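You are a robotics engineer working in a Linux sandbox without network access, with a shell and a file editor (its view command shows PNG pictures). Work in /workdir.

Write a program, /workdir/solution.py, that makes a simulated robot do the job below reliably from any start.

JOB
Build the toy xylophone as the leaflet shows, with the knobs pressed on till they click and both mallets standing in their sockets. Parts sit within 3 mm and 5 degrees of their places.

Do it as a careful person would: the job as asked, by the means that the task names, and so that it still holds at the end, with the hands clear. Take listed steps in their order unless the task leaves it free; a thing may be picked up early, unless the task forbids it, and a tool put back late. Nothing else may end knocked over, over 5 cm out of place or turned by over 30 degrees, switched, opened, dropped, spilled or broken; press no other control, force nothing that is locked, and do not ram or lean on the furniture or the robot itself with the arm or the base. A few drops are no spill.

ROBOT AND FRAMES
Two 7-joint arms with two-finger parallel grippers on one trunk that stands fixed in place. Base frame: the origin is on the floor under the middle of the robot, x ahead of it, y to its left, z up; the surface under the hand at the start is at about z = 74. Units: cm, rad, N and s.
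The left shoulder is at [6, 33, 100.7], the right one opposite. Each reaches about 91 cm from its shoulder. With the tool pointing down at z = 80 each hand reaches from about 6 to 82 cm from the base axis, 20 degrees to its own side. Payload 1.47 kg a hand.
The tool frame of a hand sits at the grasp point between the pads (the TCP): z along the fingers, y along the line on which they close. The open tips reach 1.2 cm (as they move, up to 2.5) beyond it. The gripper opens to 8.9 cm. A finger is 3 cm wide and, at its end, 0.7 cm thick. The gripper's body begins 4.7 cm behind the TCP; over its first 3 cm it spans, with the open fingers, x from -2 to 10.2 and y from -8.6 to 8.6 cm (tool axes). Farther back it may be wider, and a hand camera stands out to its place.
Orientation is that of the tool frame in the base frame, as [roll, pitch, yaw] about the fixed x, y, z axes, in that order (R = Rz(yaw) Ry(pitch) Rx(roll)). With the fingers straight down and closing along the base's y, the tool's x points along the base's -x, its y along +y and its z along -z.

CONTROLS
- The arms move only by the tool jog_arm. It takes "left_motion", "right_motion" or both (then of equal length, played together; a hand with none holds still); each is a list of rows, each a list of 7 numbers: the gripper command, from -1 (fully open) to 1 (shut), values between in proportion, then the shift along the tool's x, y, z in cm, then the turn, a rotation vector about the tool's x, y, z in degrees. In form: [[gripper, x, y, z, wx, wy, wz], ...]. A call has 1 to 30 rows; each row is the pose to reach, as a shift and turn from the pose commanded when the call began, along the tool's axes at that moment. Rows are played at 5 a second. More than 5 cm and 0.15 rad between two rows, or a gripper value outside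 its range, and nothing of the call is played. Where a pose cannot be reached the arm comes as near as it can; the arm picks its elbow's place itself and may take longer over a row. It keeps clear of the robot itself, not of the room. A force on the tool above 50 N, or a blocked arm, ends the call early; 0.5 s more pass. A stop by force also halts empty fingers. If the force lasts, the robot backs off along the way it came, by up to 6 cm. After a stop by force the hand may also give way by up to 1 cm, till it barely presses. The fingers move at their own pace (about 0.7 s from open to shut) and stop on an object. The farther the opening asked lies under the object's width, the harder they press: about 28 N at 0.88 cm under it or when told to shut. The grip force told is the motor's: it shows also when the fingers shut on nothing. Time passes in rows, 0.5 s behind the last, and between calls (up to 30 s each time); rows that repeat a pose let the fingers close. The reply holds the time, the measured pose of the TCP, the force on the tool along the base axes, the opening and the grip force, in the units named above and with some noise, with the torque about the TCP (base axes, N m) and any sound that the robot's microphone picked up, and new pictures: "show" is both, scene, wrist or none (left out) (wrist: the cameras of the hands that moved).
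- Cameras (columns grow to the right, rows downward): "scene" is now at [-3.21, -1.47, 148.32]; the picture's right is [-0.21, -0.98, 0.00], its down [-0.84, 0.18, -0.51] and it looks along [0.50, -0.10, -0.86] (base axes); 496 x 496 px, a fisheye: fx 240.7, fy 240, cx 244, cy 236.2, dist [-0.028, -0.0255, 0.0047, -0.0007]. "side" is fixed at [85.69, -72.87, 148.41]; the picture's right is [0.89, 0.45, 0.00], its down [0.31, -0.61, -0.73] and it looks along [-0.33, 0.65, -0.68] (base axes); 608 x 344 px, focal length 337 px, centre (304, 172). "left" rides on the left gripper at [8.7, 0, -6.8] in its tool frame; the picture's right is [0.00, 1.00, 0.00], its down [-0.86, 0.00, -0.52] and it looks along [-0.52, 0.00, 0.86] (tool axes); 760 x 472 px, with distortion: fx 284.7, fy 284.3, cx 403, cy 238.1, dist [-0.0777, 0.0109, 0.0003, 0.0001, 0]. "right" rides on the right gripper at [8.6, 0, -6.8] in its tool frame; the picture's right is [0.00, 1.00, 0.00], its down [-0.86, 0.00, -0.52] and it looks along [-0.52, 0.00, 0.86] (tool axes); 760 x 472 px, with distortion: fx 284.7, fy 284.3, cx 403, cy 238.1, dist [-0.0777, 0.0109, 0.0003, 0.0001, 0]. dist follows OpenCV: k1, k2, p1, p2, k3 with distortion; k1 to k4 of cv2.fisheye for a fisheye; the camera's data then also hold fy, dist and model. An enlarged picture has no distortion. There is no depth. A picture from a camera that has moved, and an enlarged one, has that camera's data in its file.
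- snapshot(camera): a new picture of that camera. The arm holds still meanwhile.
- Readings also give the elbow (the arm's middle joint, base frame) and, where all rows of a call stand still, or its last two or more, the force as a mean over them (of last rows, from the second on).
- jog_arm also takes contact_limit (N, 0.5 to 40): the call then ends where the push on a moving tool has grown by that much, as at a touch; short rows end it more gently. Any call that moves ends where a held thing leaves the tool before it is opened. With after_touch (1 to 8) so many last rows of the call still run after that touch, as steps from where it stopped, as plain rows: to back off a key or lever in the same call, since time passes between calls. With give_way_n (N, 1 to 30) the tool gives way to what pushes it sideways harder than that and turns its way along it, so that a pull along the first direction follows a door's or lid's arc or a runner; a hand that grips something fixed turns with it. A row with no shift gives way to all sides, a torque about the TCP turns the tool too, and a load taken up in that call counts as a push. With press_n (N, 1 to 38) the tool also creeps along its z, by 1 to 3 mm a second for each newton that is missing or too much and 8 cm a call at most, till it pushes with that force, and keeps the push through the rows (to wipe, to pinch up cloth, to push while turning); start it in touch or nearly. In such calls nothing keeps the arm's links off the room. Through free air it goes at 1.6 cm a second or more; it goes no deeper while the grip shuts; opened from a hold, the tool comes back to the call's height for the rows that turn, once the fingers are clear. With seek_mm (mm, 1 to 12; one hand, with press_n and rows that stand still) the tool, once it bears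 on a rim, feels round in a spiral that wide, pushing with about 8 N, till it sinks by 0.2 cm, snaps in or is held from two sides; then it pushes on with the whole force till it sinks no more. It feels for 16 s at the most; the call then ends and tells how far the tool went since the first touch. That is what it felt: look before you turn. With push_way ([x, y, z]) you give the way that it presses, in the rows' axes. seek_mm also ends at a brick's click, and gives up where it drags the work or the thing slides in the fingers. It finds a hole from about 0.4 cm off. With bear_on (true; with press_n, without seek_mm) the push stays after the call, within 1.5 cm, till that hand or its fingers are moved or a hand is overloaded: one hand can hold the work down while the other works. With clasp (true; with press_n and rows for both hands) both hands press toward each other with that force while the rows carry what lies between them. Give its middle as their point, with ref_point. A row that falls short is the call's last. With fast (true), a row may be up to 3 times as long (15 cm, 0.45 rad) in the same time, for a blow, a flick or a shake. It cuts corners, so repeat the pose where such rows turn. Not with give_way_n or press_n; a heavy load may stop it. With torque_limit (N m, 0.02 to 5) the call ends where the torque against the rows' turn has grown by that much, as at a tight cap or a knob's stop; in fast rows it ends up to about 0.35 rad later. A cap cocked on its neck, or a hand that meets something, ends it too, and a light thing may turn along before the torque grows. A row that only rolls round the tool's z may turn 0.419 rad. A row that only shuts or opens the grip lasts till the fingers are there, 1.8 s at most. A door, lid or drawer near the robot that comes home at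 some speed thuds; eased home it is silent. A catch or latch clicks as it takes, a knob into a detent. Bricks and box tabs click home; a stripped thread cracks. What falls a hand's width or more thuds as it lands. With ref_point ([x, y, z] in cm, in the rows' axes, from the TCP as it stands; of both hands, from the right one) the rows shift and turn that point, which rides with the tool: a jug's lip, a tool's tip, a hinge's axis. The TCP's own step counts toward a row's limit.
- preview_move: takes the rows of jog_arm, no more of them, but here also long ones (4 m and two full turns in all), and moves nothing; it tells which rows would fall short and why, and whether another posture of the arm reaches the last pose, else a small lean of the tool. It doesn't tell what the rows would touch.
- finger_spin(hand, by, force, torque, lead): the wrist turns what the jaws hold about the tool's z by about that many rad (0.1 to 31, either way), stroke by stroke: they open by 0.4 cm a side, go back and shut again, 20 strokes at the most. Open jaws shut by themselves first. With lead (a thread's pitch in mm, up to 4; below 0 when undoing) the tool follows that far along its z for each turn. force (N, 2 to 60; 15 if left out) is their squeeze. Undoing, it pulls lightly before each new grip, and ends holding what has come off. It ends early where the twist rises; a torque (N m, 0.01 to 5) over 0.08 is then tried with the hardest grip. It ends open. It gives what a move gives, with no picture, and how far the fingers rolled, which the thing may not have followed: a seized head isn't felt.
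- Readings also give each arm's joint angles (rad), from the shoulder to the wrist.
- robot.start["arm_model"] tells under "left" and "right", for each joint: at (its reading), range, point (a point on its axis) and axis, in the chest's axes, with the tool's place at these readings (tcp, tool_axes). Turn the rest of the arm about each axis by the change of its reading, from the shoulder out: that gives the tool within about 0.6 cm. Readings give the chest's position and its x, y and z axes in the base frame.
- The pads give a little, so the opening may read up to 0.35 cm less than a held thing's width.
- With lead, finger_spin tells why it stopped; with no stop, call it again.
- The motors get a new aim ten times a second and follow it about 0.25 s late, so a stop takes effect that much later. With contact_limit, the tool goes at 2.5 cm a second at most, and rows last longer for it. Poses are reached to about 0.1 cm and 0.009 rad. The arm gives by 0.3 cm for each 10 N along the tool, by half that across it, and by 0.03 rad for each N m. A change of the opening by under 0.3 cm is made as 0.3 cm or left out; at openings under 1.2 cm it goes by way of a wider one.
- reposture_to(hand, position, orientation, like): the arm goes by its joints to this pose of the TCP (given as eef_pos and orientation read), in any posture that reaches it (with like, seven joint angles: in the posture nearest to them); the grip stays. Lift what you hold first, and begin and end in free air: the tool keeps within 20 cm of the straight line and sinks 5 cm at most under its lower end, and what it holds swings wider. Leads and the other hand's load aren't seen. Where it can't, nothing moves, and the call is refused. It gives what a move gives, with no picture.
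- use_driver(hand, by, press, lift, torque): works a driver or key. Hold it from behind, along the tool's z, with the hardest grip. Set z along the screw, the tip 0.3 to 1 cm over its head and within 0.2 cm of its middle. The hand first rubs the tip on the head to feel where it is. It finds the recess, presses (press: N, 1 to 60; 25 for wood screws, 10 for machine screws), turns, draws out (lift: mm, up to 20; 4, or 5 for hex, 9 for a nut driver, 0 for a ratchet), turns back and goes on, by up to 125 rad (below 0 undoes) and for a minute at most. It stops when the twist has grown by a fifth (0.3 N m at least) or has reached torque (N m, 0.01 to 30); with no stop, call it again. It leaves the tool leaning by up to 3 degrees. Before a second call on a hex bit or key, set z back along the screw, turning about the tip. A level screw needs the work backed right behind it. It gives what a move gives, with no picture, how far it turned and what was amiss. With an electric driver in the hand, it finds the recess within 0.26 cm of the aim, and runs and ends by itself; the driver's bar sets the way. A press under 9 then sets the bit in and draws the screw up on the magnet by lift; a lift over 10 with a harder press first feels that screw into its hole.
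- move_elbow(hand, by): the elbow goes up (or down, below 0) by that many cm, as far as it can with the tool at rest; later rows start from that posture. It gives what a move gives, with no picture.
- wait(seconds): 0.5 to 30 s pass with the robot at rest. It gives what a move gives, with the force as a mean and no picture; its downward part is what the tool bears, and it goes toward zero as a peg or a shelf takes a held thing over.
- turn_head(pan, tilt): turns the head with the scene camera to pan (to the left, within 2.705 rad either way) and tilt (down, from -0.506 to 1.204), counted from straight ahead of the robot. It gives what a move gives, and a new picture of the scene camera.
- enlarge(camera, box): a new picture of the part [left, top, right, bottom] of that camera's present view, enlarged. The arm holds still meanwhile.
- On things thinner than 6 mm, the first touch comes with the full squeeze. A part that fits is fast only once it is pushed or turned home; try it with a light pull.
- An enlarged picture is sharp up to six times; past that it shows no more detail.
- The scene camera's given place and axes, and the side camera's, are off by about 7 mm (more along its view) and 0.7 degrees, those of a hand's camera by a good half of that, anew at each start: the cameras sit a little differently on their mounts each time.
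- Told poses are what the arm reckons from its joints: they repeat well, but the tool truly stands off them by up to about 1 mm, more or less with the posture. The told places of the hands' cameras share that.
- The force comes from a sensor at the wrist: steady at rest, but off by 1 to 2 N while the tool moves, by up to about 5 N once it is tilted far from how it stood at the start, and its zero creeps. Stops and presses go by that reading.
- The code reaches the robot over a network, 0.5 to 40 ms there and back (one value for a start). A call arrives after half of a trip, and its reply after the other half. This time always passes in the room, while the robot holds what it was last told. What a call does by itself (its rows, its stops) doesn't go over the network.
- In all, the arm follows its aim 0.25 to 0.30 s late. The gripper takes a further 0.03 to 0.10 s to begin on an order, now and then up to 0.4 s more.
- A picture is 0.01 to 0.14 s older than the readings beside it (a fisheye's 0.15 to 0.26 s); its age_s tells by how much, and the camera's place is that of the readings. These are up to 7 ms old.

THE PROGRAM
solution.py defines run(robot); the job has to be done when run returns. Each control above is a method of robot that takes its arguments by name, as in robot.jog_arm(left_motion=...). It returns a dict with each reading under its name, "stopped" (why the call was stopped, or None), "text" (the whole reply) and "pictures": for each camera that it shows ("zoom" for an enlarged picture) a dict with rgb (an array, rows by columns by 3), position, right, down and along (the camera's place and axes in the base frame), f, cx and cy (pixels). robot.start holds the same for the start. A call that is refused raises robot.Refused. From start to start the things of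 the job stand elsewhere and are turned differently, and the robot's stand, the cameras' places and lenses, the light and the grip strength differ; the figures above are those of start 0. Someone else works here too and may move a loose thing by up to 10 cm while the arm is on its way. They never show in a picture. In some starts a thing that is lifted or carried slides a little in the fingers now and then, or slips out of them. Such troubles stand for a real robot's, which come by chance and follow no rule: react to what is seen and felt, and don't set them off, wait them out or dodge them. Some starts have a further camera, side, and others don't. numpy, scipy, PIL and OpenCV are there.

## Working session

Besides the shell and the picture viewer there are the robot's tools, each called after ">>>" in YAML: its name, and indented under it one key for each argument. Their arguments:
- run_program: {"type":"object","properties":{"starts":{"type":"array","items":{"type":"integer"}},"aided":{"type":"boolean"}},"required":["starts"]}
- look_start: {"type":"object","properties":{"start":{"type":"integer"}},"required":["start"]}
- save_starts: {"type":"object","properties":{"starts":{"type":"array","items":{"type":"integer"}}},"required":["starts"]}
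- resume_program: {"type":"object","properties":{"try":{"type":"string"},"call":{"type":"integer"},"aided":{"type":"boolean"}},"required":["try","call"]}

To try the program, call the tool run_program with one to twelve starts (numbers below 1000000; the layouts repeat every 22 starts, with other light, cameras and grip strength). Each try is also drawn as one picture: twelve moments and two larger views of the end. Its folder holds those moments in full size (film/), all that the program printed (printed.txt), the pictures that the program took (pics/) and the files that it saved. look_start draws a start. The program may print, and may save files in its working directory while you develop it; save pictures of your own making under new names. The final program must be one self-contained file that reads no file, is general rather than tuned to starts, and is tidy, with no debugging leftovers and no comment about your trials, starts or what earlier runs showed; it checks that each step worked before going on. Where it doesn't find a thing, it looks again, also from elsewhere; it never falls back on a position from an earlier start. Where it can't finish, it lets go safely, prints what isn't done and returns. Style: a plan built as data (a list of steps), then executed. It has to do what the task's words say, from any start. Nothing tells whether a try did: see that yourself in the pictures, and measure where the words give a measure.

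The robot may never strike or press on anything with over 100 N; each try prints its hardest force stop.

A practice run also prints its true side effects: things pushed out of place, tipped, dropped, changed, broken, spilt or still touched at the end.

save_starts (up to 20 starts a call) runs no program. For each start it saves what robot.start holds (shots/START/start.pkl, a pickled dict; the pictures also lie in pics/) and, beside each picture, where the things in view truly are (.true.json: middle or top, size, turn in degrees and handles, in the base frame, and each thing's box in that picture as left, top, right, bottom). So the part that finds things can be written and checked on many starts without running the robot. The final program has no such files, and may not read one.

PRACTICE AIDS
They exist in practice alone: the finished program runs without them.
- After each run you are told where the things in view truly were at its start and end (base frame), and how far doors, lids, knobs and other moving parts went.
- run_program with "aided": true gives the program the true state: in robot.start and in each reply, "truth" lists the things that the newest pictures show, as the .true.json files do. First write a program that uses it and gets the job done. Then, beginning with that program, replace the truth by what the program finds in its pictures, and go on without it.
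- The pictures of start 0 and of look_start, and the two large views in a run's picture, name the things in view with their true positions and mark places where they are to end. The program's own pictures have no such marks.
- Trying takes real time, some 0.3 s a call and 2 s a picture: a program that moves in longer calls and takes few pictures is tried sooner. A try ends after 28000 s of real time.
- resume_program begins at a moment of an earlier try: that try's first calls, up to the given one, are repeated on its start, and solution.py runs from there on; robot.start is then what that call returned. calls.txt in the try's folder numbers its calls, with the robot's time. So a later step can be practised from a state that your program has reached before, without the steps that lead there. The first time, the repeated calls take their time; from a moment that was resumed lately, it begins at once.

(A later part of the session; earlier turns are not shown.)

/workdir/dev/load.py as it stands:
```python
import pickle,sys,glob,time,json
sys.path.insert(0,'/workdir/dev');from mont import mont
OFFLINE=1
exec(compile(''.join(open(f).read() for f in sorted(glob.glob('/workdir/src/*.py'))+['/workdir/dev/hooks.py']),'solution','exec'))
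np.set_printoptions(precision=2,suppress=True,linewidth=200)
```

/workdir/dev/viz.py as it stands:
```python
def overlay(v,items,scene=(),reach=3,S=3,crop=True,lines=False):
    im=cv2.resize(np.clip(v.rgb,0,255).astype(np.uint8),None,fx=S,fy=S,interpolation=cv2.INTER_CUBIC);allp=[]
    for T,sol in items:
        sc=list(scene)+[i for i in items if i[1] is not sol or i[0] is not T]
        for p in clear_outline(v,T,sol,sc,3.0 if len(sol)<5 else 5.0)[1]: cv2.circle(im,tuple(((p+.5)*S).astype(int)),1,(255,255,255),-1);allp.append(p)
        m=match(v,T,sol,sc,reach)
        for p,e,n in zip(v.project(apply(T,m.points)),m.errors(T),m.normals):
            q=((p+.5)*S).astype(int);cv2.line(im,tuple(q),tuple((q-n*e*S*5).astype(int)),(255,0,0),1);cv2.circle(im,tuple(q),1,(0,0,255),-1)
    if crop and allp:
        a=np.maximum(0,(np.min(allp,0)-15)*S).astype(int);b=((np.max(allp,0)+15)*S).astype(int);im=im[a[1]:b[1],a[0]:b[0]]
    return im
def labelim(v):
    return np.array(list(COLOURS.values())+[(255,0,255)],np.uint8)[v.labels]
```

```bash
cd /workdir; cat src/75_plan.py src/90_run.py
```

```text
# ---------------------------------------------------------------- choosing a way to carry a part

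HOVER = 6.0                 # the distance from which the hand looks at a part before it takes it
SIGHT = 3.0                 # the height over its posts at which a part is first lined up
SWIVELS = (0.0, 0.35, 0.7, -0.35)
SLACKS = (1.4, 0.8)         # how much wider than a part the fingers open to take it
RELEASE_SLACK = 0.7
LEAST_ROOM = 0.15
EASY = 9.0                  # a move that costs more is better made by way of a bare spot


@dataclass
class Hold:
    """How the hand takes a part: poses of the tool in the frame of the part.

    A skewed hand turns the part as it shuts, from the pose `before` to the pose `after`."""
    cost: float
    before: np.ndarray
    after: np.ndarray
    width: float            # between the pads, once they are shut
    span: float             # between the pads, as they meet the part
    slants: tuple = (0, 1)  # the hand may come and go straight up (0), or aslant as it points (1)


def top_hold(kind, cost, offset, pitch, roll=0.0, skew=0.0, slants=Hold.slants):
    """A hold on the sides of an upright part."""
    tip, half = tip_of(kind.width), kind.width / 2
    T = pose(turn=(roll, 0, 0)) @ tool((0, 0, 0), 0, pitch)
    pad = apply(T, grid(np.linspace(-1.5, 1.5, 16), [0], np.linspace(tip - 4.2, tip, 22)))
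    lowest = kind.grip[0] if not roll else 0.1 + (half + 0.68) * abs(np.sin(roll))
    lift = lowest - pad[:, 2].min()
    patch = pad[pad[:, 2] + lift < kind.grip[1]]
    T = shifted(T, (*-patch.mean(0)[:2], lift))
    span = kind.width / np.cos(skew) + (np.ptp(patch[:, 0]) + 0.4) * abs(np.tan(skew))
    return Hold(cost, upright(offset, 0, 0, skew) @ T, pose((offset, 0, 0)) @ T, kind.width, span,
                slants)


def square_holds(kind):
    """Holds that are true enough to seat a part, and in which the camera sees an end of it."""
    holds = [top_hold(kind, 0.25 * rank + 0.6 * (pitch / 15) ** 2, offset, pitch * DEG, slants=(0,))
             for rank, offset in enumerate(kind.offsets) for pitch in (0, 10, 20, 30, 40)]
    ends = [(s * (kind.bounds[1, 0] - 0.4), 0, kind.bounds[1, 2]) for s in SIDES]
    return [hold for hold in holds if kind.round or any(
        -0.8 < down / ahead < 0.6 for _, down, ahead in apply(inv(hold.after @ CAMERA), ends))]


def rough_holds(kind, dice=None):
    """Holds that will do to fetch a part from a far or cramped place; dice scatter them."""
    holds = []
    rolls = (0,) if kind.round else (0, 10, -10, 18, -18)[:5 if kind.width < 2 else 3]
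    skews = (0,) if kind.round else (0, 12, -12, 24, -24, 36, -36, 48, -48)
    for angles in itertools.product(range(-20, 61, 10), rolls, skews):
        pitch, roll, skew = angles + (dice.uniform(-5, 5, 3) if dice else np.zeros(3))
        reach = max(kind.bounds[1, 0] - 1.1 - kind.width / 2 * abs(np.tan(skew * DEG)), 0)
        cost = (pitch / 35) ** 2 + abs(roll) / 4 + (abs(skew) / 10) ** 1.3
        holds += [top_hold(kind, cost + abs(offset) / 4, offset, *np.radians([pitch, roll, skew]))
                  for offset in np.linspace(-reach, reach, 2 * int(reach / 1.5) + 1)]
    return holds


def pinch_holds(kind, pitches=range(0, 360, 15), sideways=(0, -0.6, 0.6, -1.1, 1.1)):
    """Holds for a toppled part, which may lie near the edge or the end of the pads."""
    width = kind.pinch.width
    return [Hold(abs(aside) + 3 * (0.8 - depth), T, T, width, width)
            for place, pitch, aside, depth in itertools.product(
                kind.pinch.places, pitches, sideways, (0.8, 0.5))
            for T in [place @ tool((0, 0, 0), 0, pitch * DEG)
                      @ pose((aside, 0, depth - tip_of(width)))]]


@dataclass
class Move:
    """A way to carry a thing from the pose `start` to the pose `goal`."""
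    cost: float
    arm: Arm
    hold: Hold
    thing: Thing
    start: np.ndarray
    opening: float
    goal: np.ndarray = None
    step: Step = None
    swivel: float = 0.0
    slant: float = 0.0

    def pick(self, back=0.0):
        """The pose of the tool as it takes the part, or so far back on its way there."""
        T = self.start @ self.hold.before
        return shifted(T, back * unit(UP - self.slant * T[:3, 2]))

    @property
    def place(self):
        return raised(self.goal @ self.hold.after, self.step.drop)


def withdrawn(T, step):
    """Where the tool goes after it has let go of a part at the pose T."""
    return T @ pose((0, 0, -SIGHT)) if step is LAY_DOWN else raised(T, step.lead + SIGHT - step.drop)


def hand_cost(arm, obstacles, T, opening):
    """How awkward and how cramped a pose of the hand is; infinite where it is impossible.

    It costs extra if the camera would not see the fingertips against the table."""
    if not -0.75 < T[2, 0] < 0.97 or abs(T[2, 1]) > -1.15 * T[2, 2]:
        return np.inf
    strain = max(arm.chain.strain(T), arm.chain.strain(raised(T, HOVER)))
    if strain == np.inf:
        return strain
    room = obstacles.room(T, hand_solids(opening) + CAMERA_BODY)
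    backdrop = apply(T, -1.6 * CAMERA[:3, 3])
    cost = strain + 1 + T[2, 2] + (backdrop[0] < TABLE_EDGE + 1)
    return cost + 1.2 / room if room > LEAST_ROOM else np.inf


def akin(A, B):
    distance, angle = apart(A, B)
    return distance < 2.5 and angle < 9 * DEG


class Planner:
    """Finds moves that the arms can make without touching anything, as things stand now.

    It shuns the holds of spoilt moves, and after several setbacks it tries less handy ones."""

    def __init__(self, workplace, setbacks=0, spoilt=()):
        self.arms, self.spoilt = workplace.arms, [move.pick() for move in spoilt]
        self.obstacles = functools.lru_cache(maxsize=None)(workplace.obstacles)
        self.dice, self.whim = np.random.default_rng(setbacks), np.clip(setbacks - 1, 0, 3)

    def picks(self, arm, hold, things):
        """The ways to take one of the things with this hold."""
        for thing in things:
            for T in thing.kind.alike(thing.pose):
                cost, opening = min(
                    (hand_cost(arm, self.obstacles(arm), T @ hold.before, hold.span + slack) - slack,
                     hold.span + slack) for slack in SLACKS)
                if cost < np.inf and not any(akin(T @ hold.before, U) for U in self.spoilt):
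                    cost += hold.cost + self.whim * self.dice.random()
                    yield Move(cost, arm, hold, thing, T, opening)

    def places(self, arm, hold, things, goals, step):
        """The goals at which a part, so held, can be let go, with their costs."""
        obstacles = self.obstacles(arm, *[thing for thing in things if not thing.tidy])
        costs = [(hand_cost(arm, obstacles, raised(T @ hold.after, step.drop),
                            hold.width + RELEASE_SLACK), T) for T in goals]
        return sorted((place for place in costs if place[0] < np.inf), key=lambda place: place[0])

    def moves(self, things, holds, goals, step):
        """Moves whose two ends are possible, the easiest first."""
        groups = [list(self.picks(arm, hold, things)) for arm in self.arms for hold in holds]
        groups = sorted(filter(None, groups), key=lambda picks: min(pick.cost for pick in picks))
        ends = ((picks, places) for picks in groups[:400]
                if (places := self.places(picks[0].arm, picks[0].hold, things, goals, step)))
        moves = [replace(pick, goal=goal, step=step,
                         cost=pick.cost + cost + 0.01 * norm(goal[:3, 3] - pick.thing.place))
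                 for picks, places in itertools.islice(ends, 40)
                 for cost, goal in places[:40] for pick in picks]
        return sorted(moves, key=lambda move: move.cost)

    def rehearse(self, move):
        """Goes through a move in thought and sets its details; tells the pose at which it fails."""
        arm, chain, hold, step = move.arm, move.arm.chain, move.hold, move.step
        pick, place = move.pick(), move.place
        above, away = raised(place, step.lead + SIGHT - step.drop), withdrawn(place, step)
        wide = hand_solids(move.opening) + CAMERA_BODY
        narrow = hand_solids(hold.width + RELEASE_SLACK) + CAMERA_BODY
        load = [move.thing.kind.bulk.moved(inv(hold.after))]
        before, after = self.obstacles(arm), self.obstacles(arm, move.thing)
        room = 0.3 if hold.span > hold.width else min(after.room(move.pick(0.1), load) - 0.1, 0.3)
        blame = pick
        for move.slant, move.swivel in itertools.product(hold.slants, SWIVELS):
            lift = [move.pick(back) for back in (0.4, 0.8, 1.5, 2.5, 4, HOVER)]
            if any(before.room(T, wide) < LEAST_ROOM or after.room(T, load) < room for T in lift):
                continue
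            hover = lift[-1]
            q = before.reach(chain, chain.posture(arm.rest, move.swivel), arm.rest, hover, wide)
            q = before.drive(chain, q, [hover, pick, hover], wide, LEAST_ROOM)
            blame = blame if q is None else place
            q = after.reach(chain, q, hover, above, narrow + load)
            q = after.drive(chain, q, [above, place, away], narrow, LEAST_ROOM)
            if after.reach(chain, q, away, arm.rest, narrow) is not None:
                return None
        return blame

    def best(self, things, holds, goals, step):
        """The easiest move that takes one of the things to one of the goals, or None."""
        failed = []
        for move in self.moves(things, holds, goals, step)[:3000]:
            if not any(arm is move.arm and (akin(T, move.pick()) or akin(T, move.place))
                       for arm, T in failed):
                failed.append((move.arm, self.rehearse(move)))
                if failed[-1][1] is None:
                    return move
                if len(failed) > 40:
                    break
        return None

    def spots(self, things, holds, seats, step, lean=0.0):
        """Bare places on the table from which a part, lying so, is easily brought to a seat."""
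        kind = step.kind
        ways = [(hold.cost + cost, arm, hold) for arm in self.arms for hold in holds
                for cost, _ in self.places(arm, hold, things, seats, step)[:1]]
        yaws = np.arange(12 if lean else 1 if kind.round else 6) * np.pi / 6
        spots = [upright(x, y, TABLE_Z, yaw) @ kind.tipped(lean)
                 for x, y, yaw in grid(np.arange(30, 72, 5), np.arange(-42, 43, 6), yaws)]
        spine = kind.spine(15)
        for _, arm, hold in sorted(ways, key=lambda way: way[0])[:6]:
            obstacles = self.obstacles(arm)
            good = [T for T in spots if apply(T, spine)[:, 0].min() > 25
                    and obstacles.tree.query(apply(T, spine))[0].min() > kind.width / 2 + 2.5
                    and min(hand_cost(arm, obstacles, U @ hold.before, hold.width + SLACKS[0])
                            for U in kind.alike(T)[::max(kind.turns // 6, 1)]) < 1.8 + 2 * lean]
            if good:
                return good
        return []

    def rescue(self, thing, seats, step):
        """A move that brings a fallen part nearer to standing upright on a bare spot.

        A mallet goes into its socket from a spot on which it lies the right way."""
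        kind = thing.kind
        if kind is MALLET:
            holds = pinch_holds(kind, (-30, -45), (1.1,))
            return self.best([thing], holds, seats, step) or self.best(
                [thing], pinch_holds(kind),
                self.spots([thing], holds, seats, step, kind.pinch.leans[0] * DEG)[::7], LAY_DOWN)
        spots = self.spots([thing], square_holds(kind), seats, step)
        spots.sort(key=lambda T: norm(T[:3, 3] - thing.place))
        spots = [T for spot in spots[::len(spots) // 12 + 1]
                 for T in kind.alike(spot)[::max(kind.turns // 6, 1)]]
        ways = [] if thing.toppled else [(rough_holds(kind), 0)]
        for holds, lean in ways + [(pinch_holds(kind), lean) for lean in kind.pinch.leans]:
            goals = [T @ kind.tipped(s * lean * DEG) for T in spots for s in SIDES]
            if move := self.best([thing], holds, goals, LAY_DOWN):
                return move
        return None

    def choose(self, things, seats, step):
        """The next move: a part to its seat, or else to a spot from which that is easier."""
        kind, holds = step.kind, square_holds(step.kind)
        seats = [T for seat in seats for T in kind.alike(seat)]
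        for thing in things:
            if not thing.tidy and (move := self.rescue(thing, seats, step)):
                return move
        things = [thing for thing in things if thing.tidy]
        direct = self.best(things, holds, seats, step)
        fresh = [thing for thing in things if not (direct and thing.fetched)]
        if fresh and kind is not MALLET and (direct is None or direct.cost > EASY):
            spots = [T for spot in self.spots(fresh, holds, seats, step) for T in kind.alike(spot)]
            for dice in [None] + [self.dice] * 3 * (direct is None):
                if move := self.best(fresh, rough_holds(kind, dice), spots, LAY_DOWN):
                    return move
        return direct


# ---------------------------------------------------------------- the job

PATIENCE = 15               # after so many tries for one seat, the job is given up


def press_if_threaded(workplace, step, things):
    """Finishes a part that has fallen into a seat; tells whether there was one."""
    for thing, seat in itertools.product(things, workplace.free_seats(step)):
        if max(misfit(step.kind, thing.pose, seat)) < SEATED:
            press_home(workplace, thing, inv(workplace.base.pose) @ seat, step)
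            return True
    return False


def next_move(workplace, step, things, setbacks, spoilt):
    """The best move for one of the things; a spoilt one is made again only if there is no other."""
    for shunned in [spoilt] + [[]] * bool(spoilt):
        if move := Planner(workplace, setbacks, shunned).choose(
                things, workplace.free_seats(step), step):
            return move
    raise Trouble(f"no {step.kind.name} was found within reach")


def fill_seat(workplace, step):
    """Fills one seat of a step, looking the table over anew after each setback."""
    seated, setbacks, spoilt, doubted, sure = len(workplace.seated), 0, [], None, True
    for _ in range(PATIENCE):
        errand = None
        try:
            if not sure:
                workplace.look_again(step, setbacks - 1, doubted)
            things = [thing for thing in workplace.things if thing.kind is step.kind]
            if not press_if_threaded(workplace, step, things):
                move = next_move(workplace, step, things, setbacks, spoilt)
                errand, doubted = Errand(workplace, move), move.thing
                mark(workplace, move)  #dbg
                sure = errand.make()
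        except Trouble as trouble:
            log("TROUBLE", trouble)  #dbg
            print(f"Setback: {trouble}.")
            setbacks, sure = setbacks + 1, False
            if errand:
                spoilt.append(errand.move)
                errand.give_up()
        if len(workplace.seated) > seated:
            return
    raise Trouble(f"no {step.kind.name} could be fitted")


def run(robot):
    workplace = Workplace(robot)
    steps = list(PLAN)
    try:
        workplace.get_ready()
        while steps:
            while workplace.free_seats(steps[0]):
                fill_seat(workplace, steps[0])
            del steps[0]
        print("The xylophone is built.")
    except (Trouble, robot.Refused) as trouble:
        print(f"Stopped: {trouble}. Not fitted:", ", ".join(step.kind.name for step in steps))
    for arm in workplace.arms:
        with contextlib.suppress(Trouble):
            workplace.park(arm)
```

```bash
cd /workdir; cat src/80_skill.py; cat dev/run_drop2.py; cat dev/build.sh
```

```text
# ---------------------------------------------------------------- handling a part

TOUCH, PUSH = 3.0, 8.0      # N
CLEAR = 0.7                 # the height over its posts at which a part is lined up at last
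SEATED = 0.5                # a part that sits no higher than this is on its posts
# After a miss: so far ahead, and so far swung about the end that the camera sees.
NUDGES = ((0, 0), (0, 0), (0, 0.007), (0, -0.007), (0.15, 0), (-0.15, 0), (0, 0.014), (0, -0.014))


def misfit(kind, A, B):
    """How far the ends, or the foot, of a part lie apart in two poses: level, and in height."""
    ends = kind.spine(2, 0.85)[:1 if kind.round else 2]
    offs = [apply(A, ends) - apply(T, ends) for T in kind.alike(B)]
    return min((norm(off[:, :2], 1).max(), np.abs(off[:, 2]).max()) for off in offs)


def poise(workplace, thing, place, height):
    """Brings a hand, the nearer one if it can, over a place on a part with its fingers shut."""
    for arm in sorted(workplace.arms, key=lambda arm: norm(arm.aim[:3, 3] - place)):
        workplace.park(workplace.arms[arm is workplace.arms[0]])
        obstacles = workplace.obstacles(arm, thing)
        ways = [(hand_cost(arm, obstacles, T, 0.0) + 0.2 * apart(arm.aim, T)[1], T)
                for yaw in np.arange(-180, 180, 30) * DEG for T in [tool(place, yaw)]]
        for _, T in sorted((way for way in ways if way[0] < np.inf), key=lambda way: way[0]):
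            arm.grip(0.0)
            with contextlib.suppress(NoWay):
                workplace.travel(arm, raised(T, height))
                return arm
    raise Trouble(f"no hand gets over the {thing.kind.name}")


def press_home(workplace, thing, seat, step):
    """Pushes a part down in its seat with shut fingertips, a knob till it clicks."""
    kind, base = thing.kind, workplace.base
    for x in kind.taps:
        spot = apply(seat, (x, 0, kind.bounds[1, 2] + tip_of(0)))
        arm = poise(workplace, thing, apply(base.pose, spot), step.lead + 1.5)
        workplace.sight_base([arm.look()], without=[thing])
        top, unloaded = tool(apply(base.pose, spot), yaw_of(arm.aim)), arm.force
        arm.glide(raised(top, step.lead + 0.5))
        for force in (TOUCH, PUSH):
            height = arm.feel(raised(top, -SEATED), force, 0.1) - SEATED
            log(" tap", arm.side, height)  #dbg
            if height < SEATED:
                break
        there = abs(height) < SEATED
        if there and step.click and not any(arm.press(unloaded) for _ in range(3)):
            print(f"A {kind.name} was pressed as hard as the arm may, but no click was heard.")
        arm.glide(raised(top, step.lead + 2))
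        if not there:
            raise Trouble(f"the {kind.name} does not sit right")
    workplace.book(thing, seat)
    workplace.park(arm)


class Errand:
    """One move being made. `held` is the pose of the part in the frame of the tool."""

    def __init__(self, workplace, move):
        self.workplace, self.move = workplace, move
        self.arm, self.thing, self.kind = move.arm, move.thing, move.thing.kind
        self.seat = inv(workplace.base.pose) @ move.goal
        self.held = None

    @property
    def holding(self):
        hold = self.move.hold
        return not self.arm.opening and hold.width - 0.5 < self.arm.gap < hold.span + 0.3

    def take(self):
        """Looks at the part from close by, grips it and lifts it."""
        workplace, move, arm, thing = self.workplace, self.move, self.arm, self.thing
        workplace.park(arm, move.swivel)
        arm.grip(move.opening)
        workplace.travel(arm, move.pick(HOVER))
        lean, view, fits = 0.02 if self.kind is MALLET else 0.003, arm.look(), []
        for reaches in (WIDE_SEARCH, WIDE_SEARCH[2:]):
            fits.append(resting(move.start, thing.solids, (1.5, 1.5, 0.05, lean, lean, 0.1)))
            fit([view], fits[-1:], workplace.scene(thing), reaches)
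        part = max(fits, key=lambda estimate: estimate.share)
        log(" at pick", part.share, part.change[:6] * SHOW, part.doubt[:2], "wide", fits[0].share)  #dbg
        if part.share < self.kind.proof or (move.step is not LAY_DOWN and part.doubt[:2].max() > 0.6):
            raise Trouble(f"the {self.kind.name} is not where it was")
        move.start = raised(part.pose, move.start[2, 3] - part.pose[2, 3])
        arm.glide(move.pick(HOVER - 1))
        if arm.feel(move.pick(), TOUCH + 1, 0.5) < 0.25:
            arm.grip(0.0)
        log(" gap", arm.gap, arm.force)  #dbg
        if self.holding:
            self.held = inv(move.hold.after)
        else:
            arm.grip(move.opening)
        arm.glide(move.pick(HOVER), 1.5)
        if not self.holding:
            raise Trouble(f"the fingers did not get hold of the {self.kind.name}")

    def inspect(self, with_base=False):
        """Sees how the part lies in the fingers; gives its pose, and that of its seat."""
        workplace, hold, view = self.workplace, self.move.hold, self.arm.look()
        guess, base = view.tool @ inv(hold.after), workplace.base.pose
        pads = guess @ pose(apply(hold.after, (0, 0, tip_of(hold.width) - 0.5)))
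        sways = (0.05 if self.thing.tidy else 0.15,) * 2 if self.kind is MALLET else (0.005, 0.02)
        part = Estimate(guess, (0.3, 0.15, 0.15, *sways, 0.02), self.thing.solids, pads)
        if with_base:
            base = workplace.sight_base([view], part, without=[self.thing])
        else:
            fit([view], [part], workplace.scene(self.thing), WIDE_SEARCH)
        log(" held", part.share, part.change[:6] * SHOW, "true", true_change(self.kind, guess, pads))  #dbg
        if not self.holding or part.share < self.kind.proof:
            raise Trouble(f"the {self.kind.name} is not in the fingers as it should be")
        self.held = inv(view.tool) @ part.pose
        return part.pose, base @ self.seat

    def bring(self, T):
        """Carries the part to a pose."""
        self.workplace.travel(self.arm, T @ inv(self.held), self.thing,
                              [self.kind.bulk.moved(self.held)])

    def line_up(self):
        """Holds the part just over its posts; gives the pose of the tool that seats it."""
        arm = self.arm
        for look in range(4):
            part, seat = self.inspect(with_base=True)
            if self.kind.round:
                seat = seat @ spun(yaw_of(inv(seat) @ part))
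            home = seat @ inv(part) @ arm.aim
            error = misfit(self.kind, part, seat)[0]
            log("   misfit", error, "height", part[2, 3] - seat[2, 3])  #dbg
            arm.glide(raised(home, self.move.step.lead + CLEAR))
            if look and error < 0.12:
                break
        return home

    def lower(self, home):
        """Lets the part down over its posts; tells whether it went onto them.

        A knob that rubs on the tapered tip of its post is pushed on."""
        arm, step = self.arm, self.move.step
        for force in (TOUCH, PUSH):
            height = step.drop + arm.feel(raised(home, step.drop), force, 0.2)
            log(" lower", height)  #dbg
            if not (step.click and SEATED < height < step.lead - 0.2):
                break
        return height < max(step.drop + 0.3, SEATED)

    def let_go(self, step):
        self.arm.grip(self.move.hold.width + RELEASE_SLACK)
        self.held = None
        self.arm.glide(withdrawn(self.arm.aim, step), 1.5)

    def looks_seated(self):
        """Whether a picture shows the part in its seat beyond doubt."""
        part = resting(self.thing.pose, self.thing.solids, (0.5, 0.5, 0.5, 0.05, 0.05, 0.05))
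        base = self.workplace.sight_base([self.arm.look()], part, without=[self.thing])
        aside, above = misfit(self.kind, part.pose, base @ self.seat)
        log(" seated", part.share, aside, above, "tilt", np.arccos(min(1, part.pose[2, 2])) / DEG, true_of(self.kind, self.thing.place) if self.kind is MALLET else "")  #dbg
        if part.share > self.kind.proof and aside > 0.8:
            raise Trouble(f"the {self.kind.name} lies beside its seat")
        return part.share > self.kind.proof and max(aside, above) < SEATED

    def put_in(self):
        """Puts the part into its seat, and makes sure that it sits there."""
        workplace, arm, step = self.workplace, self.arm, self.move.step
        self.inspect()
        self.bring(raised(workplace.base.pose @ self.seat, step.lead + SIGHT))
        for ahead, swing in NUDGES:
            home = self.line_up()
            pivot = upright(*home[:3, 3], yaw_of(home)) @ pose((CAMERA[0, 3], 0, 0))
            home = pivot @ upright(ahead, 0, 0, swing) @ inv(pivot) @ home
            if ahead or swing:
                arm.glide(raised(home, step.lead + CLEAR))
            if self.lower(home):
                break
            arm.glide(raised(home, step.lead + CLEAR), 0.5)
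        else:
            raise Trouble(f"the {self.kind.name} does not go into its seat")
        self.let_go(step)
        self.thing.pose = workplace.base.pose @ self.seat
        if not step.click and self.looks_seated():
            workplace.book(self.thing, self.seat)
        else:
            press_home(workplace, self.thing, self.seat, step)

    def put_down(self, T):
        """Lowers the part till it touches, or to a pose, and lets go of it."""
        self.arm.feel(raised(T @ inv(self.held), -0.05), TOUCH, 0.4)
        self.thing.pose = self.arm.aim @ self.held
        self.let_go(LAY_DOWN)

    def make(self):
        """Makes the move; tells whether it is known afterwards how the part lies."""
        move, toppled = self.move, self.thing.toppled
        self.take()
        if move.step is LAY_DOWN:
            self.bring(raised(move.goal, SIGHT))
            self.put_down(move.goal)
            self.thing.pose, self.thing.fetched = move.goal, True
        else:
            self.put_in()
        self.workplace.park(self.arm, move.swivel)
        return not (toppled and move.step is LAY_DOWN)

    def give_up(self):
        """If the hand still has the part, it takes it back, or else puts it down where it is.

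        A knob that has left the pads may have lodged behind them, so it is taken back, too."""
        if self.held is None or (self.arm.gap < 0.3 and self.kind is not KNOB):
            return
        back = self.move.start
        try:
            self.bring(raised(back, SIGHT + 2 * (self.kind is MALLET)))
        except Trouble:
            back = self.arm.aim @ self.held
            back = raised(back, TABLE_Z - self.kind.foot(back))
        if self.arm.gap > 0.3:
            self.put_down(back)
        else:
            self.let_go(LAY_DOWN)


DONE = set()
_lower = Errand.lower
def lower(self, home):
    if self.kind is KEEPER and not DONE and RNG.random() < 0.6:
        DONE.add(1)
        pivot = upright(*home[:3, 3], yaw_of(home)) @ pose((8.3, 0, 0))
        bad = pivot @ spun(0.016) @ inv(pivot) @ home
        self.arm.glide(raised(bad, 2.7))
        log("MISSEAT", self.arm.feel(raised(bad, 0.2), 8, 0.2))
        return True
    return _lower(self, home)
Errand.lower = lower
DROP = {"rail": 0.35, "bar": 0.12, "keeper": 0.3, "knob": 0.25, "mallet": 0.4}
_travel = Workplace.travel
def travel(self, arm, goal, held=None, load=()):
    if held is not None and not getattr(self, "calm", 0) > NOW[0] and RNG.random() < next(p for k, p in DROP.items() if k in held.kind.name):
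        solids = hand_solids(max(arm.gap, arm.opening)) + CAMERA_BODY + list(load)
        rows, _ = self.obstacles(arm, held).route(arm.chain, arm.joints, arm.aim, goal, solids)
        if rows:
            k = int(RNG.random() * len(rows) * 0.9) + 1
            log("DROP", held.kind.name, k, len(rows), rows[k - 1][:3, 3])
            arm.play(rows[:k]); arm.opening = arm.gap + 1.0; arm.play((rows[k:] + rows[-1:] * 2)[:2]); arm.play([arm.aim] * 2); arm.grip(0.0)
            self.calm = NOW[0] + 260
            raise Trouble("dropped on purpose")
    _travel(self, arm, goal, held, load)
Workplace.travel = travel
_run = run
def run(robot):
    global RNG
    RNG = np.random.default_rng(int(robot.start["pictures"]["left"]["rgb"].sum()))
    try: _run(robot)
    except Exception as t:
        import traceback; log(traceback.format_exc()); print("CRASH", repr(t))
    finally:
        pickle.dump(dict(shots=SHOTS, marks=MARKS), open("log.pkl", "wb"))
#!/bin/bash
# dev build: build.sh dev/run_x.py ; final: build.sh final
cd /workdir
if [ "$1" = final ]; then cat src/*.py | grep -v '#dbg$' > solution.py; else cat src/*.py dev/hooks.py $1 > solution.py; fi
python3 -m py_compile solution.py && wc -l solution.py; rm -rf __pycache__
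```

```bash
cd /workdir; cat src/40_find.py; cat dev/world.py
```

```text
# ---------------------------------------------------------------- finding things

def patches(view, materials, z, hidden):
    """The outlines of the patches of these colours, laid onto a level plane."""
    mask = cv2.morphologyEx(view.mask(materials), cv2.MORPH_CLOSE, np.ones((3, 3), np.uint8))
    mask[view.silhouette(view.own + hidden, 5) > 0] = 0
    for contour in cv2.findContours(mask, cv2.RETR_EXTERNAL, cv2.CHAIN_APPROX_NONE)[0]:
        if len(contour) > 15:
            yield view.on_plane(contour[:, 0], z)[:, :2].clip(-200, 200).astype(np.float32)


def guesses(view, kind, solids, hidden):
    """Rough poses of such things, from patches of the right colour and size."""
    paints = {*kind.paints, *(solid.material for solid in solids[len(kind.solids):])} & set(HUES)
    if kind is LEAFLET:
        for patch in patches(view, paints, TABLE_Z, hidden):
            corners = cv2.approxPolyDP(patch, 0.8, True)[:, 0]
            for a, b in zip(corners, np.roll(corners, 1, 0)):
                if abs(norm(a - b) - 2 * kind.bounds[1, 1]) < 3 and abs(unit(a - b)[0]) < 0.6:
                    yield upright(*(a + b) / 2, TABLE_Z, np.arctan((b - a)[0] / (a - b)[1]))
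        return
    mark = kind.solids[0]
    z = TABLE_Z + 0.5 * (kind is MALLET)
    size = (kind.bounds[1] - kind.bounds[0])[:2]
    for patch in patches(view, paints, z + mark.centre[2], hidden):
        centre, sides, angle = cv2.minAreaRect(patch)
        slant = norm(centre - view.eye[:2]) / (view.eye[2] - z)
        excess = np.sort(sides)[::-1] - size
        if slant < 1.6 and (excess > -0.4 - 0.12 * size).all() and (excess < 1.5 + 3 * slant).all():
            yaw = (angle + 90 * (sides[0] < sides[1])) * DEG
            for turn in (0, np.pi) if kind.turns == 1 else (0,):
                yield upright(*centre, z, yaw + turn)


def clash(thing, others):
    """Whether the middle of a thing lies within another thing."""
    middle = apply(thing.pose, thing.solids[0].centre)
    return any(other.solids[0].distance(apply(inv(other.pose), middle)) < 0.5 for other in others)


def detect(views, kind, solids, others=(), seeds=(), hidden=()):
    """All things of a kind that the pictures show, apart from the other things, the surest first.

    `seeds` are further poses to try, and the scene `hidden` is left out of the search."""
    tries = [(norm(T[:3, 3] - view.eye), view, T) for view in views
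             for T in (*guesses(view, kind, solids, list(hidden)), *seeds)]
    others = list(others)
    scene, found = [(thing.pose, thing.solids) for thing in others], []
    lean = 0.02 if kind is MALLET else 0.006
    for _, view, T in sorted(tries, key=lambda t: t[0]):
        if clash(Thing(kind, T, solids), others + [thing for share, thing in found if share > 0.9]):
            continue
        estimate = resting(T, solids, (3, 3, 0.25, lean, lean, 0.3))
        fit([view], [estimate], scene)
        if estimate.share > kind.proof and estimate.doubt[:2].max() < 0.5:
            mark = solids[0].centre
            seen = view.project(apply(estimate.pose, mark))
            T = upright(*view.on_plane(seen, T[2, 3] + mark[2])[:2], T[2, 3], yaw_of(estimate.pose))
            found.append((estimate.share, Thing(kind, T @ pose(-mark * (1, 1, 0)), solids)))
    things = []
    for share, thing in sorted(found, key=lambda f: -f[0]):
        if not clash(thing, others + things):
            thing.share = share  #dbg
            things.append(thing)
    return things


def nearest(views, place):
    return sorted(views, key=lambda view: norm(view.eye - place))[:4]


def suspects(views, kind, scene, xs, ys):
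    """Places where the pictures agree on a part's colours that no known thing accounts for."""
    zs = TABLE_Z + np.arange(-1.2, 8 + kind.bounds[1, 2] / 2, 0.8)
    points = grid(xs, ys, zs)
    shown, painted = np.zeros((2, len(points)))
    for view in views:
        mask, hand = view.mask(kind.paints), view.silhouette(view.own, 6)
        row, column = np.nonzero(mask)
        _, known = cast(scene, view.eye, view.rays(np.c_[column, row]))
        mask[row, column] = ~np.isin(known, kind.paints)
        mask = cv2.morphologyEx(mask, cv2.MORPH_OPEN, np.ones((3, 3), np.uint8))
        shown += view.read(1 - hand, points)
        painted += view.read(cv2.dilate(mask, np.ones((3, 3), np.uint8)) * (1 - hand), points)
    agreed = (painted >= 2) & (painted > 0.7 * shown)
    labels, count = ndimage.label(agreed.reshape(len(xs), len(ys), -1), np.ones((3, 3, 3)))
    blobs = [np.nonzero(labels.ravel() == k + 1)[0] for k in range(count)]
    blobs.sort(key=lambda blob: -painted[blob].sum())
    return [np.average(points[blob], 0, (painted[blob] / shown[blob]) ** 4) for blob in blobs[:12]]


def along(axis, at):
    """A pose with its x along an axis and its y level."""
    return (upright(*at, np.arctan2(axis[1], axis[0]))
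            @ pose(turn=(0, -np.arcsin(np.clip(axis[2], -1, 1)), 0)))


def attitudes(views, kind, place):
    """Rough poses of a part that passes through a place, lying any way."""
    k = np.arange(5000)
    rise = 1 - (2 * k + 1) / len(k)
    axes = np.c_[np.sqrt(1 - rise ** 2)[:, None] * np.c_[np.cos(2.4 * k), np.sin(2.4 * k)], rise]
    spine = kind.spine(25)
    line = place + axes[:, None] * np.arange(-24, 25)[:, None] * norm(spine[1] - spine[0])
    paints = {*kind.paints, *(solid.material for solid in kind.solids if kind.round)}
    votes = sum(view.read(cv2.GaussianBlur(np.float32(view.mask(paints)), (0, 0), 2), line)
                for view in views)
    scores = np.lib.stride_tricks.sliding_window_view(votes, 25, 1).sum(2)
    best, poses = scores.max(), []
    while scores.max() > 0.85 * best and len(poses) < 18:
        k, first = np.unravel_index(scores.argmax(), scores.shape)
        scores[axes @ axes[k] > np.cos(45 * DEG)] = 0
        T = along(axes[k], line[k, first + 12])
        poses += ([T @ pose(turn=(0, np.pi / 2, 0))] if kind.round else
                  [T @ pose(turn=(roll * DEG, 0, 0)) for roll in (0, 45, 90)])
    return [T @ pose(-spine[12]) for T in poses]


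def face_up(kind, T):
    """A pose that fills the same space, with a strip's face up, or a round part's y level."""
    if kind.round and abs(T[2, 2]) < 0.9999:
        return along(T[:3, 2], T[:3, 3]) @ pose(turn=(0, np.pi / 2, 0))
    if T[2, 2] < 0 and kind in (KEEPER, *BARS):
        return T @ pose((0, 0, 1), (np.pi, 0, 0))
    return T


def at_rest(kind, T):
    """The nearest pose in which a part would lie still on a level top."""
    angle = np.arccos(np.clip(T[2, 2], -1, 1))
    angle = min((0, 86.5 * DEG) if kind is MALLET else (0, np.pi / 2, np.pi),
                key=lambda rest: abs(rest - angle))
    middle = apply(T, kind.bulk.centre)
    still = min((upright(*middle[:2], 0, yaw_of(T @ inv(U))) @ U for U in (
        kind.tipped(s * angle) for s in SIDES)), key=lambda U: apart(U, T)[1])
    foot = middle[2] - apply(still, kind.bulk.centre)[2]
    return raised(still, foot if foot > TABLE_Z + 0.7 else TABLE_Z + 0.5 * (
        kind is MALLET and angle == 0))


def buried(kind, T, scene):
    """How deep a part in this pose would reach into the table or into other things."""
    points = apply(T, kind.solids[0].skin)
    return max(TABLE_Z - kind.foot(T), *(-solid.distance(apply(inv(U), points)).min()
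                                         for U, solids in scene for solid in solids
                                         if solid.material not in ("steel", "black")))


def locate(views, kind, scene, poses):
    """The pose of a part that may lie any way, starting from rough poses, and how sure it is."""
    def judged(estimate, reaches, bonus):
        fit(views, [estimate], scene, reaches)
        T = estimate.pose
        whole = sum(match(view, T, kind.solids, [], 1).expected for view in views)
        merit = estimate.seen / (0.6 * estimate.expected + 0.4 * whole + 4)
        if VERBOSE: log("   ", bonus, estimate.share, merit, buried(kind, T, scene), apply(T, kind.bulk.centre), "tilt", np.arccos(min(1, T[2, 2])) / DEG, yaw_of(T) / DEG)  #dbg
        return merit + bonus - 2 * max(buried(kind, T, scene) - 0.2, 0), face_up(kind, T)

    fits = [judged(Estimate(T, (1, 1, 1, 0.3, 0.3, 0.3), kind.solids, T @ pose(kind.bulk.centre)),
                   (20, 10, 5, 3, 2), -0.06) for T in poses]
    for T in [at_rest(kind, T) for T in poses[:1] + [T for merit, T in fits if merit > 0.2]]:
        rise = 0.01 if kind.foot(T) < TABLE_Z + 0.6 else 0.3
        fits.append(judged(resting(T, kind.solids, (1, 1, rise, 0.001, 0.001, 0.3)), (6, 3, 2),
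                           0.04 * (kind is KEEPER and T[2, 2] > 0.9)))
    return max(fits, key=lambda fitted: fitted[0])


class Clutter:
    """Heights of whatever else stands about: space is free where the table was seen through it."""
    CELL, TALL = 0.5, 70.0
    XS, YS = np.arange(0, 110, CELL), np.arange(-85, 80, CELL)
    LEVELS = (0, *range(1, 14), *range(14, 32, 2))

    def __init__(self):
        self.cells = grid(self.XS, self.YS)
        self.heights = np.full(len(self.cells), self.TALL)

    def carve(self, view):
        clear = cv2.erode(view.mask(["table"]), np.ones((7, 7), np.uint8))
        clear = cv2.dilate(clear, np.ones((5, 5), np.uint8))
        clear[view.silhouette(view.own, 6) > 0] = 0
        for level in self.LEVELS:
            cells = np.nonzero(self.heights > level)[0]
            points = np.c_[self.cells[cells], np.full(len(cells), TABLE_Z + level)]
            self.heights[cells[view.read(clear, points) > 0]] = level

    def covers(self, place):
        return self.heights[norm(self.cells - place[:2], 1).argmin()] > place[2] - TABLE_Z

    def erase(self, thing):
        """Takes a known thing out of the map."""
        corners = apply(thing.pose, grid(*thing.kind.bounds.T))[:, :2]
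        sides = ConvexHull(corners).equations
        self.heights[(self.cells @ sides[:, :2].T + sides[:, 2]).max(1) < 1.5] = 0

    def points(self):
        """Points on the surface of the clutter; beside the robot, walls are taken to run on."""
        heights = self.heights.reshape(len(self.XS), -1).copy()
        near = np.searchsorted(self.XS, (36, 44))
        heights[:near[0]] = self.TALL * (heights[near[0]:near[1]] == self.TALL).all(0)
        heights = np.minimum(ndimage.grey_opening(heights, 2),
                             np.maximum(ndimage.grey_opening(heights, 9), 14))
        top, foot = heights.ravel(), ndimage.grey_erosion(heights, 3).ravel()
        return np.concatenate([np.c_[self.cells[on], np.full(on.sum(), TABLE_Z + z)]
                               for z in (*np.arange(1, 15, 0.5), *np.arange(15, self.TALL))
                               for on in [(foot <= z) & (z <= top)]])


exec(open('/workdir/dev/load.py').read())
KINDS={k.name:k for k in (BASE,LEAFLET,HOLDER,*PARTS)}
def world(st,path=None):
    class R: start=pickle.load(open(f'/workdir/shots/{st%22}/start.pkl','rb'))
    w=Workplace(R)
    d=pickle.load(open(path or f'/workdir/dev/worlds/{st}.pkl','rb'))
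    w.things=[Thing(KINDS[n],T,KINDS[n].solids) for n,T in d['things']];w.base=w.things[0]
    w.clutter.heights=d['heights'].astype(float);w.clutter_points=w.clutter.points()
    for a,m in zip(w.arms,d['mounts']): a.mount=m;a.aim=a.rest;a.joints=a.chain.posture(a.rest)
    return w
def topview(things,cl,S=4):
    im=cv2.applyColorMap(np.uint8(np.clip(cl.heights.reshape(len(cl.XS),-1)[::-1,::-1]*10,0,255)),cv2.COLORMAP_BONE);im=cv2.resize(im,None,fx=S/2,fy=S/2,interpolation=0)
    for t in things:
        for s in t.solids:
            p=apply(t.pose,s.points);p=np.c_[(80-p[:,1])*S,(110-p[:,0])*S].astype(np.int32)
            cv2.polylines(im,[cv2.convexHull(p)],True,tuple(int(min(255,c*1.3+20)) for c in COLOURS.get(s.material,(200,200,200))),1)
    return im
def views_of(d):
    return [View(s['pic'],s['gain'],d['mounts'][s['side']=='right'],s['gap']) for s in d['shots']]
exec(open('/workdir/dev/viz.py').read())
from PIL import Image
ASSEMBLY=list(BASE.solids)
class Run:
        s.path='/workdir/runs/'+path;s.d=pickle.load(open(s.path+'/log.pkl','rb'));s.shots=s.d['shots']
        s.files=sorted((f for f in glob.glob(s.path+'/pics/*.png') if not f.split('/')[-1].startswith('000')),key=lambda f:int(f.split('/')[-1].split('_')[0]))
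    def view(s,k):
        h=s.shots[k];pic=dict(h['pic']);pic['rgb']=np.array(Image.open(s.files[k]).convert('RGB'))
        return View(pic,h['gain'],h['mount'],h['gap'])
    def solids(s,f):
        if f['name']!='base': return KINDS[f['name']].solids
        out=list(BASE.solids)
        for st in PLAN:
            for T in st.seats:
                if len(out)+len(st.kind.solids)<=f['n']+0: out+=[x.moved(T) for x in st.kind.solids]
                else: return out
        return out
    def items(s,k): return [(f['pose'],s.solids(f)) for f in s.shots[k]['fits']]
    def over(s,k,**kw): return overlay(s.view(k),s.items(k),**kw)
def world_at(R,call):
    st=int(R.path.split('start')[-1])
    class B: start=pickle.load(open(f'/workdir/shots/{st%22}/start.pkl','rb'))
    w=Workplace(B);d=R.d['marks'][max(c for c in R.d['marks'] if c<=call)]
    w.things=[Thing(KINDS[n],T,list(KINDS[n].solids)) for n,T in d['things']];w.base=w.things[0]
    w.seated=[(KINDS[n],s) for n,s in d['seated']]
    for k,s in w.seated: w.base.solids+=[x.moved(s) for x in k.solids]
    w.clutter.heights=d['heights'].astype(float);w.clutter_points=w.clutter.points()
    for a,m,q,T in zip(w.arms,d['mounts'],d['joints'],d['aims']): a.mount=m;a.aim=T;a.joints=q
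    return w
```

```bash
cd /workdir; grep -n -E "DROP|TROUBLE|leads|study|stock" runs/019_start77/log.txt | cut -c1-260 | tail -50; echo; grep -n -E "DROP|TROUBLE|leads|study|stock" runs/019_start66/log.txt | cut -c1-260 | tail -46 | head -24
```

```text
63:[450|c190|s63] DROP orange bar 8 16 [51.27 -2.97 86.48]
64:[455|c194|s63] TROUBLE dropped on purpose
65:[503|c218|s73] stock ['orange bar'] base 0.93 []
66:[503|c218|s73]  leads 0.87@[52. -2. 78.] 0.87@[52. -2. 78.] 0.87@[52. -2. 78.] 0.26@[58. -3. 77.] 0.15@[51. 16. 77.] 0.10@[ 62. -62.  75.] 0.00@[ 51. -26.  75.] -1.50@[82. 16. 78.]
72:[546|c228|s77]  study [51.8  -2.03 77.88] merit 0.86 [51.82 -2.11 78.3 ] tilt 70.96 yaw 173.35 tidy False 
76:[623|c263|s88] stock [] base 0.95 []
77:[623|c263|s88]  leads 0.77@[35.  0. 75.] 0.54@[39.  0. 81.] -0.14@[ 62. -61.  75.] -0.15@[51. 16. 76.] -1.35@[82. 16. 78.] -3.81@[81.  2. 77.] -4.38@[85.  1. 75.]
81:[657|c272|s92]  study [34.75  0.17 74.5 ] merit 0.86 [34.79  0.03 74.5 ] tilt 0.0 yaw -119.67 tidy True 
137:[801|c355|s113] TROUBLE the fingers did not get hold of the blue bar
138:[847|c378|s123] stock [] base 0.93 [('blue bar', array([ 63.3, -12.9]))]
139:[847|c378|s123]  leads 0.84@[ 64. -13.  75.] 0.84@[ 64. -13.  75.] 0.01@[51.  5. 77.] 0.00@[ 61. -19.  75.] -0.07@[ 63. -51.  78.] -3.06@[82. 12. 79.] -3.51@[81. 12. 78.] -4.38@[82. -3. 75.]
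140:[881|c388|s127]  study [ 63.55 -12.96  74.5 ] merit 0.88 [ 63.56 -12.96  74.5 ] tilt 0.0 yaw -178.38 tidy True 
213:[1074|c492|s155] DROP knob 7 16 [60.94 20.06 87.47]
215:[1079|c496|s155] TROUBLE dropped on purpose
216:[1130|c522|s165] stock [] base 0.93 [('knob', array([60.4, 20.5]))]
217:[1130|c522|s165]  leads 0.75@[60. 20. 75.] 0.74@[60. 20. 75.] 0.27@[ 71. -64.  76.] 0.26@[65. 67. 77.] 0.16@[47. -3. 80.] 0.12@[ 53. -42.  78.] 0.05@[57. 21. 80.] 0.05@[48. 22. 80.]
219:[1160|c531|s169]  study [60.35 20.43 74.85] merit 0.65 [60.38 20.32 74.85] tilt 0.0 yaw 93.72 tidy True 
226:[1184|c541|s172] TROUBLE the knob is not in the fingers as it should be
227:[1236|c567|s182] stock [] base 0.92 [('knob', array([60.7, 37.8]))]
228:[1236|c567|s182]  leads 0.78@[61. 38. 75.] 0.77@[61. 38. 75.] 0.12@[ 64. -48.  79.] 0.06@[48. 22. 80.] 0.06@[56. 21. 80.] 0.00@[64. 34. 75.] 0.00@[52. -4. 80.] 0.00@[47. -4. 80.]
229:[1265|c577|s186]  study [60.68 37.82 75.07] merit 0.88 [60.64 37.84 74.85] tilt 0.0 yaw 83.0 tidy True 
285:[1409|c662|s201] TROUBLE no knob was found within reach
286:[1452|c684|s211] stock [] base 0.95 []
287:[1452|c684|s211] TROUBLE no knob was found within reach
288:[1499|c706|s221] stock [] base 0.92 []
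289:[1499|c706|s221] TROUBLE no knob was found within reach
290:[1546|c728|s231] stock [] base 0.9 []
291:[1546|c728|s231] TROUBLE no knob was found within reach
292:[1597|c750|s241] stock [] base 0.94 []
293:[1597|c750|s241] TROUBLE no knob was found within reach
294:[1646|c772|s251] stock [] base 0.94 []
295:[1646|c772|s251] TROUBLE no knob was found within reach
296:[1692|c794|s261] stock [] base 0.92 []
297:[1692|c794|s261] TROUBLE no knob was found within reach
298:[1739|c816|s271] stock [] base 0.91 []
299:[1739|c816|s271] TROUBLE no knob was found within reach
300:[1788|c838|s281] stock [] base 0.93 []
301:[1788|c838|s281] TROUBLE no knob was found within reach
302:[1837|c860|s291] stock [] base 0.94 []
303:[1837|c860|s291] TROUBLE no knob was found within reach
304:[1883|c882|s301] stock [] base 0.92 []
305:[1883|c882|s301] TROUBLE no knob was found within reach
306:[1930|c904|s311] stock [] base 0.9 []
307:[1930|c904|s311] TROUBLE no knob was found within reach
308:[1979|c926|s321] stock [] base 0.94 []
309:[1979|c926|s321] TROUBLE no knob was found within reach
310:[2026|c948|s331] stock [] base 0.93 []
311:[2026|c948|s331] TROUBLE no knob was found within reach
312:[2070|c970|s341] stock [] base 0.92 []
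313:[2070|c970|s341] TROUBLE no knob was found within reach

250:[1003|c495|s135]  leads 0.08@[ 65. -57.  80.] 0.05@[ 36. -10.  80.] 0.03@[ 62. -60.  75.] 0.00@[66. 44. 75.] 0.00@[34. -5. 80.] 0.00@[22. -1. 82.] 0.00@[36. -1. 80.] 0.00@[21. 30. 80.]
278:[1071|c531|s142] TROUBLE no knob was found within reach
279:[1113|c553|s152] stock ['knob'] base 0.92 []
280:[1113|c553|s152]  leads 0.17@[ 63. -58.  77.] 0.00@[35. -5. 80.] 0.00@[22.  1. 82.] -0.06@[ 53. -58.  78.] -0.06@[36. -1. 80.]
281:[1113|c553|s152] TROUBLE no knob was found within reach
282:[1164|c575|s162] stock [] base 0.92 [('knob', array([35.3, -0.3]))]
283:[1164|c575|s162]  leads 0.59@[37. -2. 79.] 0.31@[35. -0. 75.] 0.08@[ 64. -57.  80.] 0.00@[34. -5. 80.] 0.00@[23. -1. 81.]
286:[1194|c585|s166]  study [36.79 -1.76 78.71] merit 0.67 [36.66 -1.65 78.8 ] tilt 0.0 yaw -115.06 tidy False 
294:[1243|c605|s169] DROP knob 10 12 [34.12 -5.16 89.36]
295:[1249|c609|s169] TROUBLE dropped on purpose
296:[1300|c635|s179] stock ['knob'] base 0.93 []
297:[1300|c635|s179]  leads 0.15@[ 63. -58.  78.] 0.00@[ 53. -59.  78.] 0.00@[30.  0. 75.] 0.00@[34. -5. 80.] 0.00@[22.  1. 82.] -0.05@[ 82. -12.  78.]
298:[1300|c635|s179] TROUBLE no knob was found within reach
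299:[1352|c657|s189] stock ['knob'] base 0.92 []
300:[1352|c657|s189]  leads 0.15@[ 54. -57.  80.] 0.05@[ 53. -59.  78.] 0.00@[35. -5. 80.] 0.00@[22.  1. 82.] 0.00@[35. -8. 78.]
301:[1352|c657|s189] TROUBLE no knob was found within reach
302:[1406|c679|s199] stock ['knob'] base 0.9 []
303:[1406|c679|s199]  leads 0.33@[35. -8. 78.] 0.10@[ 63. -59.  77.] 0.01@[ 64. -60.  75.] 0.00@[34. -5. 80.] 0.00@[22. -0. 82.] -0.04@[ 53. -58.  78.] -0.05@[ 65. -57.  79.]
305:[1437|c689|s203]  study [34.73 -7.94 78.28] merit 0.43 [34.71 -7.93 76.72] tilt 0.0 yaw -47.32 tidy False 
306:[1437|c689|s203] TROUBLE no knob was found within reach
307:[1484|c711|s213] stock ['knob'] base 0.9 []
308:[1484|c711|s213]  leads 0.16@[23.  1. 82.] 0.03@[35. -6. 81.] -0.07@[ 53. -57.  80.]
309:[1484|c711|s213] TROUBLE no knob was found within reach
310:[1534|c733|s223] stock ['knob'] base 0.94 []
```

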